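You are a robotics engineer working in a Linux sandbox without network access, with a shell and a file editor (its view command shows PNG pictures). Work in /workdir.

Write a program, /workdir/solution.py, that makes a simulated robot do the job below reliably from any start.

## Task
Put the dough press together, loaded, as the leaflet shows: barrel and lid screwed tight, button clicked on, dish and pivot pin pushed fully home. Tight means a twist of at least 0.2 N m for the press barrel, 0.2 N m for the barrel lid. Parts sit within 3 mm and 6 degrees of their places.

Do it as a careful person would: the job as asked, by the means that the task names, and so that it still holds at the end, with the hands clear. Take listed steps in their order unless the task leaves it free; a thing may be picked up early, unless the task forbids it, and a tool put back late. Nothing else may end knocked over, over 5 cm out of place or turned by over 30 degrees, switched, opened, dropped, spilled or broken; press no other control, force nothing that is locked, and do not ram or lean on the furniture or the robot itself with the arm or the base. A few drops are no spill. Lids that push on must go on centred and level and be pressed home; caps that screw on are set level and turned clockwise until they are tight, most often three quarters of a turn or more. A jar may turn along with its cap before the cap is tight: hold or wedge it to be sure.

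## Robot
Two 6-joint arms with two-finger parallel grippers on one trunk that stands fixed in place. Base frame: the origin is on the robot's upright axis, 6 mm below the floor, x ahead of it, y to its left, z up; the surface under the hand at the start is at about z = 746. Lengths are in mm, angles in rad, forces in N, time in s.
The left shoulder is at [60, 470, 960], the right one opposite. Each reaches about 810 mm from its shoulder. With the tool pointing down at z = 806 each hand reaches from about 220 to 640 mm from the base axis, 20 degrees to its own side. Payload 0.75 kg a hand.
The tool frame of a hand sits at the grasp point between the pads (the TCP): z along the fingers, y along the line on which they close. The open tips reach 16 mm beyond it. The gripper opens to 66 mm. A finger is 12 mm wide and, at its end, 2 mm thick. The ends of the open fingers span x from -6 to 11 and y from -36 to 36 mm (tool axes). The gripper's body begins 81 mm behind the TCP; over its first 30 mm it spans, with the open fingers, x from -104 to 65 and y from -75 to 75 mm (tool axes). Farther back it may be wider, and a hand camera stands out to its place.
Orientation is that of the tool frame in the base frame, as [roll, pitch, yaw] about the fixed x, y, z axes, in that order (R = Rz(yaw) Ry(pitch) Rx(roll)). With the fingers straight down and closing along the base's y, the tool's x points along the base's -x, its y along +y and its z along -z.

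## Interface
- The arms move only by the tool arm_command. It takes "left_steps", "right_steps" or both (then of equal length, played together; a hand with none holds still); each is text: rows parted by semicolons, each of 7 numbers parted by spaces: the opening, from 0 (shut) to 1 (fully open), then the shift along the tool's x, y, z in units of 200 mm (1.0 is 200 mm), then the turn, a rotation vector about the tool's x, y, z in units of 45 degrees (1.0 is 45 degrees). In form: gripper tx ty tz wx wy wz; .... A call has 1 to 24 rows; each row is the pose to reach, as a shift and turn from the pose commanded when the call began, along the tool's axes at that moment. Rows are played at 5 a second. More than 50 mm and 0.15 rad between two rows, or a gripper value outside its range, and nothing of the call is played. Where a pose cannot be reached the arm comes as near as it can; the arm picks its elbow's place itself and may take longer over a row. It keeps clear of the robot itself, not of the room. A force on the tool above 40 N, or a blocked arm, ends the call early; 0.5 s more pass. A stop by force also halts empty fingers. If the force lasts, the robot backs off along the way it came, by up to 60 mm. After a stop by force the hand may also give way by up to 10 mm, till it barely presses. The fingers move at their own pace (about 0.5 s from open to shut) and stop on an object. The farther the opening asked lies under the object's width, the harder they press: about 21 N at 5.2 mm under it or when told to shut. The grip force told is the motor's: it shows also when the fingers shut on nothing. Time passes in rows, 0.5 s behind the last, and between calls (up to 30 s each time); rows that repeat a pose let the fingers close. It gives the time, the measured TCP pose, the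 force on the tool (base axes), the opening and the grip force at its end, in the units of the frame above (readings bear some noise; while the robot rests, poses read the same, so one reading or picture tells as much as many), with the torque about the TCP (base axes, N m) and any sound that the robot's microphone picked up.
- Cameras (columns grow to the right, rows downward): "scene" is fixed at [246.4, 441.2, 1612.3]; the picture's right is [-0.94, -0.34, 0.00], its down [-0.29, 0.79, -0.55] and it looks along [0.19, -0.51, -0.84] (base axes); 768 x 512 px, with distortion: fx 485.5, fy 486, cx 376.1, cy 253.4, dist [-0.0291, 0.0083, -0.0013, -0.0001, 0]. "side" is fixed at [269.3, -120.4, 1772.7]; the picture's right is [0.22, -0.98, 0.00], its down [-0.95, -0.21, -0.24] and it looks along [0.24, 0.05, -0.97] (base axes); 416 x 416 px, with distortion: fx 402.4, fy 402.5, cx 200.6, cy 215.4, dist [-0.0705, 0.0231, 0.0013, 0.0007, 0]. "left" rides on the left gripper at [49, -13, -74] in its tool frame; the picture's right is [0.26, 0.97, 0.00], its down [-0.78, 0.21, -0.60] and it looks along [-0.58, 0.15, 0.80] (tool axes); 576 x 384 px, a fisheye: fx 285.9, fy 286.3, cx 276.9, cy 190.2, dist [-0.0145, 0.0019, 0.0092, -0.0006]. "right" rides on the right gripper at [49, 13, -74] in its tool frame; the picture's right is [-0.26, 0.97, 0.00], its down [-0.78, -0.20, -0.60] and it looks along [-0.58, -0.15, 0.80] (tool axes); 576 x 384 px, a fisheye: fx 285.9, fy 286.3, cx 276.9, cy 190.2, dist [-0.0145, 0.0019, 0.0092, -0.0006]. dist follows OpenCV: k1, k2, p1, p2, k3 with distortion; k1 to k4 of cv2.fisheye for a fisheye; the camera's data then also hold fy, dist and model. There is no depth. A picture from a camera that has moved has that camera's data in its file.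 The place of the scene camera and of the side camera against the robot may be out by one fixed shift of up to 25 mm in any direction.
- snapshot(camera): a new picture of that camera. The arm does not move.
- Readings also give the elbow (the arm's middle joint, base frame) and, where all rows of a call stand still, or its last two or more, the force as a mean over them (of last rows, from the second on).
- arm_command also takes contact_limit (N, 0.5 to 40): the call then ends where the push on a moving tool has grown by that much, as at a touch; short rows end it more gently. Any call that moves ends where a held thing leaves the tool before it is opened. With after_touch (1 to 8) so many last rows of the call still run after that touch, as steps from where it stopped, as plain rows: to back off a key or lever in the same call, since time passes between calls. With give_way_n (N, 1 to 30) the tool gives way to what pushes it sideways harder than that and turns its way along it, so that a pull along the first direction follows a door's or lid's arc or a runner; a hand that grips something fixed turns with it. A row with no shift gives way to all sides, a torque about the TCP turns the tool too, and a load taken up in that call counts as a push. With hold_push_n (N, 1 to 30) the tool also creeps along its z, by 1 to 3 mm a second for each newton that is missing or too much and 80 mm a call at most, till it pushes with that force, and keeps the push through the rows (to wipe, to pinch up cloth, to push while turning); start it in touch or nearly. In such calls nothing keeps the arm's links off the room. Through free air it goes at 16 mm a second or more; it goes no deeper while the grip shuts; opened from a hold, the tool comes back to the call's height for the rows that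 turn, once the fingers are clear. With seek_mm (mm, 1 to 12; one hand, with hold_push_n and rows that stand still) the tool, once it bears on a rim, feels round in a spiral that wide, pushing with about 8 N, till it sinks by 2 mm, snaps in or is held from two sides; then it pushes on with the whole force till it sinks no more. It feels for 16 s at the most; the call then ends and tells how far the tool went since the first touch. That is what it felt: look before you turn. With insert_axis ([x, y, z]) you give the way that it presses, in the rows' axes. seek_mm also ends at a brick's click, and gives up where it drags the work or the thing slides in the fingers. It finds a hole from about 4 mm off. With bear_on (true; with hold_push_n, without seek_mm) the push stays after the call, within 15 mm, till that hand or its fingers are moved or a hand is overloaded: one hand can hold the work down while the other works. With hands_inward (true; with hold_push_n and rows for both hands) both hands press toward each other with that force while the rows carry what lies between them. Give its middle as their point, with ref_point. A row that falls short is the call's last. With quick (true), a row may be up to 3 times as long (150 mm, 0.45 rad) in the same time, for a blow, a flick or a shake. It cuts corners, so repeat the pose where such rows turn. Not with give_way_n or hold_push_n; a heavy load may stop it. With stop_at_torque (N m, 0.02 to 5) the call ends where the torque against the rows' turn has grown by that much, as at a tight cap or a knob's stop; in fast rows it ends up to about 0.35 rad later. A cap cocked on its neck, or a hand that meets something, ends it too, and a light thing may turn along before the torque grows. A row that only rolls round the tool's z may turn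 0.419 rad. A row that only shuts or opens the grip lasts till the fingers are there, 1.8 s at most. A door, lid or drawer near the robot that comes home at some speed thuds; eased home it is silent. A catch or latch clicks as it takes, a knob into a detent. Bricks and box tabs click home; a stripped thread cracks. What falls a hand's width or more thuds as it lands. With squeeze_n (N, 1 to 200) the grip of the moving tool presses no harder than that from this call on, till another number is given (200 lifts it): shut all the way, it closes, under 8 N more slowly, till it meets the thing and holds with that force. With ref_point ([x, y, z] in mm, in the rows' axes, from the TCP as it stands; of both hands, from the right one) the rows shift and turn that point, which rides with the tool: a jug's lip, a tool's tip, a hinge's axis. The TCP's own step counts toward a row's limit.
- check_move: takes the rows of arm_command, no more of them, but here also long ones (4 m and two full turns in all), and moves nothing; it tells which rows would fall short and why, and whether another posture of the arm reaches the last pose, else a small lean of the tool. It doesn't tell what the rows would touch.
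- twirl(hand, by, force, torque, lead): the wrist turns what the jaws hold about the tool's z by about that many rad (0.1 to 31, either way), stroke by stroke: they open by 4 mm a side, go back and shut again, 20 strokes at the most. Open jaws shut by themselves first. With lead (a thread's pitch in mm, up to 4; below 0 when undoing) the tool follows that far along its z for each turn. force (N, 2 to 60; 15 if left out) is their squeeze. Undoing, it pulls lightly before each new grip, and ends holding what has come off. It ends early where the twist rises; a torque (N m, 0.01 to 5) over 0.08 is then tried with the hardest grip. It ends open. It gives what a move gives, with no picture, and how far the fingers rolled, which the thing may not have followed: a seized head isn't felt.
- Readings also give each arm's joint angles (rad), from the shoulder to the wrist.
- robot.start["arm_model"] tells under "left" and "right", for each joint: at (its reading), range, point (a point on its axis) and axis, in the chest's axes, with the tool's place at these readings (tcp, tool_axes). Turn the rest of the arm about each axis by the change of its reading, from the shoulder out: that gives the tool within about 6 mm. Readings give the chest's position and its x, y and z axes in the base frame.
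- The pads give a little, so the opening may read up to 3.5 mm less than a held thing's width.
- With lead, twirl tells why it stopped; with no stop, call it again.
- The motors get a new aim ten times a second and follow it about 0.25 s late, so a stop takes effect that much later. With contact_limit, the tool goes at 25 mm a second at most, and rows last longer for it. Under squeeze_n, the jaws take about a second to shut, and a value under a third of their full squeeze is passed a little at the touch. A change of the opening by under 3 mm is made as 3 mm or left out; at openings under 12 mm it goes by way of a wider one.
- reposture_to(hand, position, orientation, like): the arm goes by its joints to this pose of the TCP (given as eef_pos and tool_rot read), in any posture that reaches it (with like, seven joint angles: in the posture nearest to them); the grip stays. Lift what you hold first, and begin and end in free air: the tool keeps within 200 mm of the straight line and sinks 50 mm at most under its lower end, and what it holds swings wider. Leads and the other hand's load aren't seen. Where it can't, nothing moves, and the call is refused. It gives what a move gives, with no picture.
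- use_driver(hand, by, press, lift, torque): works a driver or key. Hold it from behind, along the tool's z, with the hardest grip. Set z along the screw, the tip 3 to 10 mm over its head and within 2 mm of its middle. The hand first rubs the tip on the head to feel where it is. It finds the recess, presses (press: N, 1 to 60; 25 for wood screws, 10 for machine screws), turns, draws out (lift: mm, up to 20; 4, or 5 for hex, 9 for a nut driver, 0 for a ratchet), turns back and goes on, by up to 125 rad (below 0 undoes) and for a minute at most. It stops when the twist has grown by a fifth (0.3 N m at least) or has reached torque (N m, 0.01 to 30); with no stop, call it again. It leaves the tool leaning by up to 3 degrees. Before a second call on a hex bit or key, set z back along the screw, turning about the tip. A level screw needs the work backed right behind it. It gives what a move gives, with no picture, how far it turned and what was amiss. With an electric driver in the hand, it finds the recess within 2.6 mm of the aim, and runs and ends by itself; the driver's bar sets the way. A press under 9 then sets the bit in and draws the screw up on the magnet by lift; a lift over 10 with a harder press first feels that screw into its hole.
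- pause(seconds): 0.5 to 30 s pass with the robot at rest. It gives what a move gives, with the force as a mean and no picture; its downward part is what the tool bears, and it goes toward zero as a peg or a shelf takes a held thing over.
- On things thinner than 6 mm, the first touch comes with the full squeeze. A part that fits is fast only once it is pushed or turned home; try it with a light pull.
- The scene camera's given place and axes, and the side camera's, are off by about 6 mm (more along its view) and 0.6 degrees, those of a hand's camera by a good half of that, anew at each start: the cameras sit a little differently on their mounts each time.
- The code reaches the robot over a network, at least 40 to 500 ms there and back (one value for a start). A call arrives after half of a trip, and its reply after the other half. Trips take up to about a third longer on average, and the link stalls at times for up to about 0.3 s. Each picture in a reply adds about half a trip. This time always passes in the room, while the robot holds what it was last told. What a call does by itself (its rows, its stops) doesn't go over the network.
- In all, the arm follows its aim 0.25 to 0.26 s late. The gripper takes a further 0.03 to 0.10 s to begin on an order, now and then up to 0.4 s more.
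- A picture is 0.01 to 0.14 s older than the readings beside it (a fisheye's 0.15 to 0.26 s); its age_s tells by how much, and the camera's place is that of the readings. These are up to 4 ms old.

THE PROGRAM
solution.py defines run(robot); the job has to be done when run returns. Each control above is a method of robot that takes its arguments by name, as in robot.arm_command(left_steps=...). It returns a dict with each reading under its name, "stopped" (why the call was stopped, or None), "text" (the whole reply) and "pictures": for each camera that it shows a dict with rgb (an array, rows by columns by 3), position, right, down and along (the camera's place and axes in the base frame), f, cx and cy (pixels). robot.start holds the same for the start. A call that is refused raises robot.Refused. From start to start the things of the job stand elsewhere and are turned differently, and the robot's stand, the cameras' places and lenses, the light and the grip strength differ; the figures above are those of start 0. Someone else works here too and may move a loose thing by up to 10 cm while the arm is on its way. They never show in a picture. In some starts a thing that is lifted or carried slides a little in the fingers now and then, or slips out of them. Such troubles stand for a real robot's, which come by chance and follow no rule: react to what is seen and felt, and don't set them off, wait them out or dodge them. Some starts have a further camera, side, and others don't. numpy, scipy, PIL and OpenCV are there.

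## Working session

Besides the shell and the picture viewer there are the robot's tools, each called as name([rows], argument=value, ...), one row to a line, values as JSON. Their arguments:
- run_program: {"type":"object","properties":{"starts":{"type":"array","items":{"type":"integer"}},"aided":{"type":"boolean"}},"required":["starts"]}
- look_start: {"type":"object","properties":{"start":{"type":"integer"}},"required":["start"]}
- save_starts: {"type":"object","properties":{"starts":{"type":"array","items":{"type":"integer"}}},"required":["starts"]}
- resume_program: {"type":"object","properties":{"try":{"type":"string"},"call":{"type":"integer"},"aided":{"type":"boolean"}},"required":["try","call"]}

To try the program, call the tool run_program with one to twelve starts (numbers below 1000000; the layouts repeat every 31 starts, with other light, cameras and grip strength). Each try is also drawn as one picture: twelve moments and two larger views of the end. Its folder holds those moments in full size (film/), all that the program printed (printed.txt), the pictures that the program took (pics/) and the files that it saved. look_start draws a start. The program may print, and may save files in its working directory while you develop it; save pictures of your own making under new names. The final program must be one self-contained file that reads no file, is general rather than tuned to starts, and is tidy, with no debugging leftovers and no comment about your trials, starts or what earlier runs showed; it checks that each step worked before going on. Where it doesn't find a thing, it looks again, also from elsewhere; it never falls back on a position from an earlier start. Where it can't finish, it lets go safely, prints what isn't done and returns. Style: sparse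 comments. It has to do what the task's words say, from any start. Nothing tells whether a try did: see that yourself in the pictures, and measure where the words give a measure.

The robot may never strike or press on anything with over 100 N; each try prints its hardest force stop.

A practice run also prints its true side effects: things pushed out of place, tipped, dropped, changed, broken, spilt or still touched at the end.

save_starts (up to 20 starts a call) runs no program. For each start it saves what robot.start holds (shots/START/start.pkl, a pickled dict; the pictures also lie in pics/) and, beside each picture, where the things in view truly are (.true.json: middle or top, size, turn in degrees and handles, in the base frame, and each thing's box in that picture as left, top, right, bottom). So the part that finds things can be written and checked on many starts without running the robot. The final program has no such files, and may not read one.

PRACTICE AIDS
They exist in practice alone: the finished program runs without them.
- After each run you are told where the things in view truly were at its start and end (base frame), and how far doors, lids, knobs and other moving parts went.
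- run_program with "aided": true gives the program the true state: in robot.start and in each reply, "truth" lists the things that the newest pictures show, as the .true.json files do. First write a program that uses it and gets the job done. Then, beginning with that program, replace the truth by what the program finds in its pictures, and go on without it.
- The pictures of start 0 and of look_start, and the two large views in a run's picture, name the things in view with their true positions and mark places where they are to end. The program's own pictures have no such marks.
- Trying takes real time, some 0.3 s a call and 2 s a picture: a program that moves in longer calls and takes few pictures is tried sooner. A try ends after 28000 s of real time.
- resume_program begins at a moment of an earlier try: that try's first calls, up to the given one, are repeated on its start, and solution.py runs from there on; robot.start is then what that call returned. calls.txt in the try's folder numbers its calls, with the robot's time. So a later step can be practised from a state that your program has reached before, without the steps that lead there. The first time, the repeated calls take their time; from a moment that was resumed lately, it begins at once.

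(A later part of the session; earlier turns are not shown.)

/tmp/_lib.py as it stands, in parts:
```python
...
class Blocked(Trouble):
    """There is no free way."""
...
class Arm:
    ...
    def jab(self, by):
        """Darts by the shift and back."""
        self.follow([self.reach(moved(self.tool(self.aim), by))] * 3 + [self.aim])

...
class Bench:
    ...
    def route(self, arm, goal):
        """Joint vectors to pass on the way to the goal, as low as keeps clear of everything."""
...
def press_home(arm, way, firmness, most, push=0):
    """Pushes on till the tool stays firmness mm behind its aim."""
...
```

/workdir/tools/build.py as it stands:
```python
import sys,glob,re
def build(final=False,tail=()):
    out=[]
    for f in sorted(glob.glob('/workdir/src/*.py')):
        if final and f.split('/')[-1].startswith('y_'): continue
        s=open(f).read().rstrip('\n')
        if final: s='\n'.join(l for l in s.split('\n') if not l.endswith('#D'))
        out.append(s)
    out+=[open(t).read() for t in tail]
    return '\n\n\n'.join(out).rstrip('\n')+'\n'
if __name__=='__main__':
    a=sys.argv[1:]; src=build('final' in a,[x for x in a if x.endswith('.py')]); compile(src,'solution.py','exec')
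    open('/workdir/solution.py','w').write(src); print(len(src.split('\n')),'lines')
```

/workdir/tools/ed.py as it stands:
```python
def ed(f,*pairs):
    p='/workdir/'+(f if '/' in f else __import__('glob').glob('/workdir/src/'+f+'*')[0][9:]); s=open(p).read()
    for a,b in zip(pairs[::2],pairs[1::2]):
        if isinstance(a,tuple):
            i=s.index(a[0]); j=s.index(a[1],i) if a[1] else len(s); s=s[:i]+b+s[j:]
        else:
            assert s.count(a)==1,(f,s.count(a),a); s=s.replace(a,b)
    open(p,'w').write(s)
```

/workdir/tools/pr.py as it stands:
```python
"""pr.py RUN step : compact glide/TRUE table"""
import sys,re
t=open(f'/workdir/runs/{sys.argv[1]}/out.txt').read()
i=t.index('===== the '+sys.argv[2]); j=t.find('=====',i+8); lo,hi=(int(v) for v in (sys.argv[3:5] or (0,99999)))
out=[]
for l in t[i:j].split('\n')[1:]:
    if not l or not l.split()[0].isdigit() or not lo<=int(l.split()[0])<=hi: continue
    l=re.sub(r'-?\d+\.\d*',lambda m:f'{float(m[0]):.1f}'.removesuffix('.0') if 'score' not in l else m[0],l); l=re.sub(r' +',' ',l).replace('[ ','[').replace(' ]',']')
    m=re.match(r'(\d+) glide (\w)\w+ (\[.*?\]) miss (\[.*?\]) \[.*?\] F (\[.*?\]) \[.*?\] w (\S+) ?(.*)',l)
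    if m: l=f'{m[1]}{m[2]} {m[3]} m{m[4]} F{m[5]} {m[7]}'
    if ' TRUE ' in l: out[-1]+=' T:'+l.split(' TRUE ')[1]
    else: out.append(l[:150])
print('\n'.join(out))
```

```bash
cd /workdir && python3 tools/pr.py 045_start26 pin 893 942 | grep -v ' feed\|calibration' | cut -c1-170 | awk 'NR<14 || /FETCH|TROUBLE|pin/' | head -40; cat dev/fake.py | head -90
```

```text
893r [282.6 -59.8 948.5] m[-9.3 4.4 3.4] F[-3.8 11.9 3.8] 
893 TROUBLE Trouble('the pin does not go in') push_pin_home
894l [380 440 978.2] m[-1 0.5 -0.8] F[-0.7 0.5 1.9] 
895r [242.3 -37.9 948.2] m[0.6 -0.5 0.3] F[-1.3 -11.9 -2.4] 
895 ASIDE pin right -> [370 135 757.9] cost 1.2 tried 16
896 travel right [347.6 122 809.5] q [1.2 1 0.8 -0.3 1 -2.3] vias 1 miss [-0.2 0.2 -1.1] w 18.2 
897r [347.6 122 772.5] m[-0.4 -0.9 -0.8] F[-6.4 -14.3 3] 
898r [347.6 122 761.5] m[1.5 1.6 6] F[-7.3 -15 6.6] 
900 grip right 37.5 37 0.1 
901r [350.2 124.7 812.3] m[0 -0.3 1.8] F[0.1 -3 -4.4] 
903 travel right [380 -440 978.2] q [0.1 -0.2 2.1 0 1.1 0.1] vias 1 miss [-0.6 -1.1 -1.1] w 37 
904 travel left [189.4 18.1 931.3] q [-1.5 0.3 1.8 0.8 0.9 -1.6] vias 0 miss [-0.6 -0.6 0.7] w 66 
905 fit ['stand'] score 0.82 n 536 moved [0.13 -0.15 -0.64] [0.01 0.14 0.3]
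940 fit ['pin'] score 0.72 n 43 moved [2.24 4.13 -0.56] [0.01 -0.03 0.]
940 fit ['pin'] score 0.72 n 44 moved [1.46 -0.83 0.6] [0.01 -0.01 0.96]
940 fit ['pin'] score 0.73 n 41 moved [-1.45 0.63 -0.47] [0.01 -0.02 1.67]
940 LOCATE pin [372.24 139.13] merit 0.49 score 0.72 others []
940 FETCH pin left tilt -22 cost 0.8 seat 0.3 0.3
941 TROUBLE Blocked('no free way for the left arm') push_pin_home>fetch>pick>take_hold>travel>route
import sys; sys.path.insert(0,'/workdir/tools')
import L
from L import *
CLOCK=[0.]
def _send(self,orders,**o):
    last=self.order
    for q in orders:
        d=untwist(inv(self.links(last)[-1])@self.links(q)[-1]); CLOCK[0]+=.2*max(1,np.ceil(norm(d[:3])/47),np.ceil(norm(d[3:])/.145)); last=q
    CLOCK[0]+=.8
    self.order=orders[-1]; self.q=self.aim; self.torque=.5*(not WRONG[0])
    if self.opening: self.width=self.opening
    elif not self.held:
        p=(self.tool()@PAD)[:3,3][None]; P=B[0].poses([PLUNGER,DOUGH]*(LID in B[0].fitted))
        t=min((t for t in P if t.width),key=lambda t:t.gap(P[t],p)); self.width=t.width if t.gap(P[t],p)<5 else 0
def _restart(self,q): self.q=self.aim=self.order=q
class FF:
    score=merit=1.;count=100
class FV:
    def __init__(s,bench,arm): s.bench,s.arm=bench,arm; CLOCK[0]+=.8; PICS[0]+=1; WRONG[0]&=not bench.wrong_ends
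    def find(s,shape,pose,*a,**k): f=FF(); f.world=pose; return f
    def find_press(s,*a,**k): return s.find(0,s.bench.stand)
    def find_held(s,*a,**k): return FF()
B=[None]; PICS=[0]; WRONG=[False]
Arm.send=_send; Arm.restart=_restart; L.View=FV; Calibration.update=lambda *a:True
def fake(n,out=None):
    b=Bench(FakeRobot(n%31)); B[0]=b; CLOCK[0]=0; PICS[0]=0; WRONG[0]=n%2==1
    P=true_poses(truth(n%31)); r=np.random.default_rng(n)
    if LEAFLET not in P: P[LEAFLET]=LEAF[n%31] if n%31 in LEAF else shift(max(place(p,t.points)[:,0].max() for t,p in P.items())+22,P[STAND][1,3],P[STAND][2,3])
    if n>30:
        for _ in range(200):
            S=shift(*r.uniform(-70,70,2))@P[STAND]
            if min(footprint_gap(STAND,S,place(p,t.points)).min() for t,p in P.items() if t is not STAND)>10: P[STAND]=S; break
    if n>61:
        P={t:shift(*r.normal(size=2)*2)@p for t,p in true_poses(truth(n%31)).items()}|{LEAFLET:P[LEAFLET]}; g=shift(*r.normal(size=2)*6); P={t:g@p for t,p in P.items()}
        P[BARREL]=P[BARREL]@(FLIP if r.random()<.5 else np.eye(4))
    b.calibration=Calibration(b.arms,P.pop(STAND))
    if n>61:
        for a in b.arms: a.errors[:6]=r.normal(size=6)*[1,.5,.5,3,3,3]
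    b.loose=P; b.ground=ground_of(b)
    OUT[:]=[out] if out else []
    return b
LEAF=pickle.load(open('/workdir/dev/leaf.pkl','rb'))
def top(b,label='',sc=.55):
    im=np.full((int(620*sc),int(1000*sc),3),255,np.uint8); f=lambda P:np.c_[(520-P[:,1])*sc,(790-P[:,0])*sc].astype(np.int32)
    g=np.array([(x,y,0) for x in range(170,790,10) for y in range(-480,520,10)])
    for u in f(g[b.ground.gap(g)<0]): cv2.circle(im,tuple(int(v) for v in u),3,(230,230,230),-1)
    for t,p in b.poses().items():
        P=f(place(p,t.points)); cv2.polylines(im,[cv2.convexHull(P)],True,(0,0,200) if t is STAND else (0,0,0),1); cv2.putText(im,t.name[:3],tuple(int(v) for v in P.mean(0)-[10,0]),0,.35,(200,0,0))
    cv2.polylines(im,[cv2.convexHull(f(place(b.stand,COLUMN.points)))],True,(0,0,200),1)
    for a in b.arms:
        cv2.polylines(im,[f(np.array([T[:3,3] for T in a.links(a.q)]))],False,(0,150,0),1)
    cv2.putText(im,label,(5,12),0,.45,(0,0,0)); return im
_jab=Arm.jab
def jab(s,by): _jab(s,by); s.heard+='snap'
Arm.jab=jab
def from_cp(path,out=None):
    cp=pickle.load(open(glob.glob('/workdir/runs/'+path+'*')[0],'rb')); b=Bench(FakeRobot(0)); B[0]=b; by={t.name:t for t in NAMES}
    for a,d in zip(b.arms,cp['arms']): vars(a).update(d)
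    vars(b).update(cp['rest']); b.ground=Placed(Box('none',*b.ground[0].T),b.ground[1])
    b.loose,b.fitted=({by[k]:v for k,v in cp[w].items()} for w in ('loose','fitted')); b.calibration.state,b.calibration.covariance=cp['state'],cp['cov']
    OUT[:]=[out] if out else []
    return b
```

```bash
cd /workdir && python3 - <<'EOF'
import sys; sys.path.insert(0,'/workdir/tools')
from ed import ed
ed('h_bench','''    def route(self, arm, goal):
        """Joint vectors to pass on the way to the goal, as low as keeps clear of everything."""''','''    def route(self, arm, goal, margin):
        """Joint vectors to pass on the way to the goal, as low as keeps clear of everything; None if there is no way."""''',
'need = min(14, room','need = min(margin, room',
'''        raise Blocked(f'no free way for the {arm.side} arm')
''','''        return None
''','''        *corners, goal = self.route(arm, goal)
        before = ([arm.q] + corners)[-1]
''','''        way = self.route(arm, goal, 14) or self.route(arm, goal, 6)
        if not way:
            arm.stops.append(pose)
            raise Blocked(f'no free way for the {arm.side} arm')
        corners, before = way[:-1], ([arm.q] + way)[-2]
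''')
ed('k_steps','''            press_home(arm, way, firmness, 2 * firmness, 12)
''','''            if firmness > 4:
                arm.jab(way * 3 * firmness)
            else:
                press_home(arm, way, firmness, 8, 12)
''')
ed('k_steps','''    for firmness in (4, 6, 8):
        short''','''    for briskness in (0, 18, 26):
        short''','''            if firmness > 4:
                arm.jab(way * 3 * firmness)
            else:
                press_home(arm, way, firmness, 8, 12)
''','''            if briskness:
                arm.jab(way * briskness)
            else:
                press_home(arm, way, 4, 8, 12)
''')
EOF
cat src/ia_survey.py; cat dev/plan_all.py
```

```text
# ---------------------------------------------------------------- finding things on the table

def disc(tint, radius, z):
    return Rim(tint, (radius, radius), radius, z)


# What each thing shows from above as it lies on the table, in the order in which they are sought.
MARKS = {STAND: [Placed(Rim('red', (82.5, 70), 1, 10), shift(22.5, -5))],
         LEAFLET: [Wire('white', (0, -210, 0), (0, 210, 0), (-1, 0, 0)),
                   *(Wire('white', (.36 * z, 210 * side, z), (.36 * z + 12, 210 * side, z), (0, side, 0))
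                     for side in (-1, 1) for z in (5, 16, 50, 100))],
         BARREL: [Rim('gold', (38 + more, 28 + more), 6 + more, 28) for more in (0, 5, 10)], LID: [disc('gold', 29, 12)],
         DOUGH: [disc('green', 23, 25)],
         LEVER: [Placed(Rim('red', (60, 8), 1, 10), shift(36)), Placed(disc('black', 15, 12), shift(-81.5))],
         CRADLE: [Placed(Rim('wood', (30, 25), 1, 4), shift(-2))],
         DISH: [Rim('white', (29, 58), 9, 16), Rim('white', (23, 52), 4, 16, -1)], DIE: [disc('dotted', 19.5, 14)],
         PLUNGER: [disc('white', 24.7, 5)], BUTTON: [disc('black', 15, 8)], PIN: [Placed(disc('black', 11, 10), shift(-17))]}
HEADINGS = rz(rad(np.arange(0, 360, 5)))


class Survey:
    """Edges from several views, laid on level planes over the table, where the things' marks can be matched."""
    PITCH = 2.5
    GRID = np.stack(np.mgrid[150:800:PITCH, -520:580:PITCH, :1], -1)[:, :, 0]

    def __init__(self, views, table, covers=()):
        self.views, self.table, self.fields, self.weights = views, table, {}, []
        for view in views:
            back = inv(view.camera)
            rays = place(back, self.GRID[::4, ::4] + UP * (table + 10))
            blockers = view.hand + [(shape, back @ pose) for shape, pose in covers]
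            shown = view.picture.inside(view.picture.project(rays))
            shown[shown] = ~hidden(rays[shown], blockers, -2)
            self.weights.append(cv2.resize(shown * (350 / norm(rays, axis=-1)) ** 3, self.GRID.shape[1::-1]))

    def field(self, kind, height):
        """The mean outward direction of the tint's edges, as complex numbers."""
        if (kind, height) not in self.fields:
            total, points = 0, self.GRID + UP * (self.table + height)
            for view, weight in zip(self.views, self.weights):
                pixels = view.picture.project(place(inv(view.camera), points)).astype(np.float32)
                tint = cv2.remap(view.picture.tint(kind), pixels, None, cv2.INTER_LINEAR, borderMode=cv2.BORDER_REPLICATE)
                slope = np.stack(np.gradient(cv2.GaussianBlur(tint, (0, 0), 1)), -1) @ [-1, -1j]
                total = total + weight * slope / (abs(slope) + .05)
            self.fields[kind, height] = total / (sum(self.weights) + .3)
        return self.fields[kind, height]

    def match(self, marks):
        total, count = 0, 0
        for mark in marks:
            points, _, away = (np.concatenate(column) for column in zip(*mark.edges(UP, self.PITCH)))
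            cells = (points[:, :2] / self.PITCH).round().astype(int)
            pattern = np.zeros(2 * abs(cells).max(0) + 1, np.complex64)
            np.add.at(pattern, tuple((abs(cells).max(0) - cells).T), away[:, :2] @ [1, -1j])
            total, count = total + fftconvolve(self.field(mark.tint, points[0, 2]), pattern, 'same').real, count + len(points)
        return total / count

    def proposals(self, thing, spins, allowed, count):
        """The likeliest places on the table."""
        scores = np.array([self.match(placed(MARKS[thing], spin)) for spin in spins])
        best = scores.max(0) * allowed
        for _ in range(count):
            i, j = np.unravel_index(best.argmax(), best.shape)
            yield shift(*self.GRID[i, j] + UP * self.table) @ spins[scores[:, i, j].argmax()]
            best[norm(self.GRID - self.GRID[i, j], axis=-1) < 25] = -1

    def judge(self, thing, pose):
        """Fits the thing in the views that show the pose best; gives their joint merit and score, and the pose found."""
        def showing(view):
            seen = inv(view.camera) @ pose
            return Outline(view.picture, thing.shape, seen, view.blockers([thing]), 8).share ** 2 / norm(seen[:3, 3])

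        best, *others = sorted(self.views, key=showing, reverse=True)[:3]
        fits = [find_near(best, thing, pose, 7)]
        fits += [find_near(view, thing, fits[0].world, 2, thing is DIE) for view in others]
        return *np.average([(fit.merit, fit.score) for fit in fits], 0, [1 + len(fit.outline.points) for fit in fits]), fits[0].world


def footprint_gap(thing, pose, points):
    """How far the points lie from the thing, seen from above."""
    planes = ConvexHull(place(pose, thing.points)[:, :2]).equations
    return (points[..., :2] @ planes[:, :2].T + planes[:, 2]).max(-1)


def find_stand(bench):
    """Seeks the stand from high above, wherever it may be."""
    for (x, y, azimuth), arm in itertools.product(((300, 150, 35), (330, 300, 35), (330, 300, 0), (270, 250, 70)), bench.arms):
        bench.travel(arm, aimed((x, -arm.sign * y, bench.table + 295), arm.sign * rad(azimuth), rad(5)))
        view, middle = View(bench, arm), MARKS[STAND][0].at
        fit = max((view.find(bench.press, pose @ middle @ spin @ inv(middle), (10, 10, 15, 3, 3, 5), middle, list(bench.poses()))
                   for pose in Survey([view], bench.table).proposals(STAND, HEADINGS[:36], True, 2) for spin in SPINS[::6]),
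                  key=lambda fit: fit.merit)
        if fit.score > .65 and fit.count > 400:
            return fit.world
    raise Trouble('the stand is not to be seen')


def candidates(bench, survey, thing):
    """Poses in which the thing may lie, away from the things that are known."""
    allowed = np.min([footprint_gap(*each, survey.GRID) for each in bench.poses([SAUCER] * (thing is DOUGH)).items()], 0) > 6
    spins = SPINS[:1] if thing.spins_at(thing.rests[0]) else {LEVER: HEADINGS, PIN: SPINS[::2], CRADLE: SPINS[:6]}.get(thing, HEADINGS[:36:2])
    rests = {CRADLE: SPINS[::6], DOUGH: [ON_SAUCER]}.get(thing, thing.rests[:2])
    return [pose @ rest for pose in survey.proposals(thing, spins, allowed, 4 - len(rests) // 2) for rest in rests]


def look_closely(bench, thing, pose):
    arms = sorted(bench.arms, key=lambda arm: norm(arm.shoulder - pose[:3, 3]))
    gazes = [(azimuth, tilt, distance) for distance in (180, 240) for tilt in (5, 20, 35) for azimuth in (0, -30, 30)]
    for view in itertools.islice(views_of(bench, place(pose, thing.middle), gazes, arms), 2):
        fit = find_near(view, thing, pose, 7)
        if fit.score > .6 and fit.count > 25:
            return fit.world


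def locate(bench, survey, thing):
    """Checks the thing's last known place, else seeks it; a doubtful find gets a closer look."""
    known = bench.loose.pop(thing, bench.loose[CRADLE] @ IN_CRADLE if thing is PIN else None)
    finds = [] if known is None else [survey.judge(thing, known)]
    if not finds or finds[0][1] < .7:
        finds += [survey.judge(thing, pose) for pose in candidates(bench, survey, thing)]
    for merit, score, pose in sorted(finds, key=first, reverse=True)[:4]:
        note('LOCATE', thing.name, pose[:2, 3], 'merit', merit, 'score', score, 'others', np.sort([f[0] for f in finds if norm(f[2] - pose) > 12])[::-1][:2])  #D
        if score < .7:
            pose = look_closely(bench, thing, pose)
        if pose is not None:
            turned = thing is BARREL and known is not None and pose[:3, 2] @ known[:3, 2] < 0
            bench.loose[thing] = pose @ FLIP if turned else pose
            return
    raise Trouble(f'the {thing.name} is not to be seen')


def look_around(bench):
    """Finds every loose thing, each time from other viewpoints, and the part of the table that is known to bear things."""
    views, bench.whim = [], next(bench.whims)
    for arm in sorted(bench.arms, key=lambda arm: -arm.q[0] * arm.sign):
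        for x, y, tilt in ((560, 0, 18), (320, 0, 0), (320, 170, -5), (560, 170, 8), (560, 340, 8), (320, 340, -5)):
            point = np.array([x + bench.whim[0], -arm.sign * (y + bench.whim[1]), bench.table])
            views.append(view_from(bench, arm, gazing(arm, point, -deg(arm.bearing(point)) * y / 400, tilt, 360)))
    survey = Survey([view for view in views if view], bench.table, [(bench.press, bench.stand)])
    if LEAFLET not in bench.loose:
        behind = survey.GRID[..., 0] > max(bench.stand[0, 3] + 40, 480)
        bench.loose[LEAFLET], = survey.proposals(LEAFLET, rz(rad(np.arange(-24, 24, 1.5))), behind, 1)
    for thing in MARKS:
        if thing not in (STAND, LEAFLET, *bench.fitted):
            locate(bench, survey, thing)
        if thing is DOUGH and SAUCER not in bench.loose:
            bench.loose[SAUCER] = bench.loose[DOUGH] @ inv(ON_SAUCER)
    if bench.ground is None:
        bench.ground = ground_of(bench)


def ground_of(bench):
    axes = rz(heading(bench.loose[LEAFLET]))
    points = np.concatenate([place(inv(axes) @ pose, thing.points) for thing, pose in bench.poses().items()])
    return Placed(Box('none', *zip(points.min(0)[:2], points.max(0)[:2]), (-9999, 9999)), axes)
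import sys; sys.path.insert(0,'/workdir/dev')
from fake import *
import io,traceback
from multiprocessing import Pool
def brief(text):
    out=[]
    for l in text.split('\n'):
        w=l.split()
        if 'ASIDE' in l: out.append('~'+w[2][:3])
        if 'DRAW' in l: out.append('<'+w[2][:3])
        if 'FETCH' in l: out.append('%s(%s%.0f %.1f)'%(w[2][:3],w[3][0],float(w[5]),float(w[9])))
        if 'PLAN' in l: out.append('T' if "('tow'" in w[4:5][0:1]+[''] or (w[4:] and 'tow' in w[4]) else 'S' if w[4:] else '.')
    return ' '.join(out)
def one(n):
    o=io.StringIO(); b=fake(n,o); t=time.time(); t1=t
    try:
        for a in b.arms: a.restart(a.solve(aimed((340,-440*a.sign,1060),0,0)))
        for s in list(STEPS.values())[:1 if os.environ.get('S') else None]:
            s(b)
            if s is place_stand: t1=time.time()
        r='ok'
    except Trouble as e: r=str(e)+' @'+where(e)
    if os.environ.get('V'): print('\n'.join(l for l in o.getvalue().split('\n') if any(k in l for k in ('PLAN','ASIDE','DRAW','FETCH','hand'))))
    print(n,r,'%.0f+%.0fs sim %.0f'%(t1-t,time.time()-t1,CLOCK[0]),np.r_[b.stand[:2,3],deg(heading(b.stand))].round().astype(int),brief(o.getvalue()),flush=True)
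    return None if r=='ok' else top(b,f'{n} {r}')
A=[int(a) for a in sys.argv[1:]] or range(31)
if len(A)==1: I=[one(A[0])]
else:
    with Pool(2) as p: I=p.map(one,A,1)
I=[i for i in I if i is not None]
if I: mont(I[:9],3,'/workdir/v/m.png')
```

```bash
cd /workdir && time python3 dev/plan_all.py $(seq 62 92) 2>&1 | sed -E 's/(die|dou|plu|lid|but|dis)\([^)]*\) //g' | cut -c1-200
```

```text
63 ok 6+14s sim 712 [390 105 -16] T ~die . ~plu bar(l-135 0.7) ~bar bar(l55 1.0) ~lev lev(l-12 0.1) pin(r-32 0.6)
62 ok 12+16s sim 845 [410  45 -92] S ~die ~bar ~lid S T . ~bar bar(r-125 3.5) ~bar ~bar bar(r55 3.5) ~lid ~lev lev(r30 2.3) pin(r-12 0.3)
64 ok 4+15s sim 762 [410  45 -53] T ~die ~plu . <bar bar(l-125 1.1) ~bar bar(r45 1.0) <lev ~lev lev(l-32 0.7) pin(r-12 0.3)
65 ok 5+12s sim 694 [390  75 -91] T ~plu ~but . bar(l-135 0.7) ~bar bar(l45 0.7) ~lid <lev lev(l-22 0.3) pin(r-22 0.3)
66 ok 3+14s sim 725 [ 404   59 -101] S ~lid ~but . <bar bar(l-125 1.1) ~bar bar(l45 0.7) ~lid <lev lev(r30 2.3) pin(r-12 0.3)
68 ok 5+13s sim 739 [390  45 -50] T ~die ~bar . ~plu bar(l55 1.1) ~bar bar(l-135 0.7) ~lev lev(l-0 0.1) pin(r-12 0.2)
67 ok 21+13s sim 766 [386  62 -49] S S T S ~but . bar(l45 0.7) ~bar bar(r-135 1.0) ~lev lev(l-22 0.2) pin(r-22 0.2)
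69 ok 8+12s sim 769 [437 111 -77] T ~bar S ~lid . bar(l45 0.7) ~bar bar(l-125 1.1) <lev ~lev lev(l30 0.4) pin(r-32 0.4)
70 ok 15+11s sim 832 [390  15 -73] S ~lev S ~plu ~lid ~but T ~bar . bar(l-135 0.7) ~bar bar(l55 1.1) lev(r30 1.2) pin(r-12 0.2)
71 ok 5+12s sim 679 [372 -25 -98] S ~plu S . <bar bar(l-135 0.7) ~bar bar(l45 0.7) lev(r15 0.5) pin(r-12 0.3)
72 ok 5+11s sim 678 [390  15 -71] T ~dis ~plu . bar(l55 1.1) ~bar bar(l-135 0.7) lev(r30 1.2) pin(r-12 0.2)
73 ok 5+11s sim 675 [390 -15 -71] T ~dis ~die ~plu . bar(l-135 0.7) ~bar bar(l45 0.7) lev(r15 0.7) pin(r-12 0.2)
74 ok 10+11s sim 750 [ 375   34 -108] S ~die ~bar ~lid S ~plu . bar(l45 0.7) ~bar bar(l-125 1.0) lev(r30 1.6) pin(r-0 0.4)
75 ok 10+15s sim 827 [410  75 -54] S ~but T ~dis ~die . <bar bar(r-115 2.3) ~bar ~bar bar(r55 1.8) <lev ~lev lev(l-32 0.6) pin(r-22 0.2)
76 ok 7+14s sim 823 [393  46 -32] S ~plu S ~die ~bar ~but . bar(l-135 0.7) ~bar bar(r45 0.8) <lev ~lev lev(l-0 0.1) pin(r-22 0.2)
77 ok 9+17s sim 796 [362  35 -51] T ~lid ~but S ~bar . bar(r45 0.8) ~bar bar(r-135 0.8) <lev ~lev lev(l-12 0.1) pin(r-12 0.2)
78 ok 9+12s sim 679 [376   1 -40] T S ~plu . bar(l45 0.7) ~bar bar(l-135 0.7) lev(r30 1.7) pin(r-12 0.2)
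79 ok 5+16s sim 741 [390  45 -94] T ~die ~bar ~lid . ~bar bar(l-125 1.1) ~bar bar(l65 1.5) ~lid lev(r30 1.5) pin(r-12 0.3)
80 ok 4+15s sim 730 [417  83 -46] S . <bar <bar ~lid bar(r-125 2.2) ~bar bar(l55 1.1) <lev ~lev lev(l-0 0.0) pin(r-22 0.3)
81 ok 11+12s sim 823 [393  45 -37] T ~dis ~die ~plu S ~bar T . bar(l45 0.7) ~bar bar(r-135 0.8) ~lev lev(l-12 0.1) pin(r-12 0.3)
82 ok 10+12s sim 801 [426  83 -29] T ~bar ~plu ~but S ~die . bar(l45 0.7) ~bar bar(r-125 2.1) ~lev lev(l-32 0.7) pin(r-32 0.3)
83 ok 7+14s sim 743 [390  45 -45] T ~bar ~lid ~lev . bar(l-135 0.7) ~bar bar(l45 0.7) ~lev lev(l-22 0.2) pin(r-12 0.2)
84 ok 15+18s sim 864 [392  77 -55] T ~bar ~but S ~plu S S . ~bar bar(l65 1.5) ~bar bar(r-125 1.7) ~lev lev(l-0 0.0) pin(r-22 0.2)
85 ok 9+14s sim 707 [410  75 -34] T ~die . ~plu bar(l-115 1.5) ~bar bar(r45 1.2) ~lev lev(l-0 0.1) pin(r-22 0.4)
86 ok 4+13s sim 606 [358  25 -93] S . bar(l55 1.0) ~bar bar(l-135 0.7) lev(r30 1.1) pin(r-12 0.3)
87 ok 6+14s sim 729 [390 105 -18] T ~die ~bar . bar(l-125 1.0) ~bar bar(r55 2.1) ~lev lev(l-0 0.1) pin(r-32 0.6)
89 ok 4+12s sim 645 [413  49 -34] S . bar(l55 1.1) ~bar bar(r-135 0.8) ~lev lev(l-12 0.1) pin(r-22 0.2)
88 ok 16+13s sim 803 [ 352   44 -112] S T ~die ~but S ~bar S . bar(l45 0.7) ~bar bar(l-125 1.0) ~lev lev(l30 0.4) pin(r-12 0.3)
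91 ok 16+13s sim 701 [ 370   75 -107] S ~dis ~plu T . bar(l45 0.7) ~bar bar(l-125 1.0) ~lev lev(l-22 0.3) pin(r15 0.4)
90 ok 20+15s sim 841 [410 105 -71] T ~dis S S ~lev T ~lev . ~plu bar(l45 0.7) ~bar bar(l-115 1.4) <lev ~lev lev(l30 0.5) pin(l-22 0.3)
92 ok 14+12s sim 669 [390  45 -80] S ~dis T . bar(l45 0.7) ~bar bar(l-135 0.7) lev(r30 1.8) pin(r-12 0.2)
real	6m1.559s
user	11m32.389s
sys	0m1.266s
```

```bash
cd /workdir && python3 - <<'EOF'
import sys; sys.path.insert(0,'/workdir/tools')
from ed import ed
ed('m_run','except (Trouble, bench.robot.Refused) as trouble:','except Exception as trouble:','except (Trouble, robot.Refused) as trouble:','except Exception as trouble:')
EOF
python3 dev/plan_all.py 9 && python3 tools/build.py dev/t_run.py
```

```text
9 ok 5+13s sim 651 [368 -24 -98] S S . dis(l-0 0.1) die(l-22 0.3) <bar bar(l45 0.8) ~bar bar(l-135 0.8) dou(l-12 0.2) plu(l-12 0.2) lid(r-12 0.2) but(l-22 0.2) lev(r15 0.5) pin(r-12 0.3)
2341 lines
```

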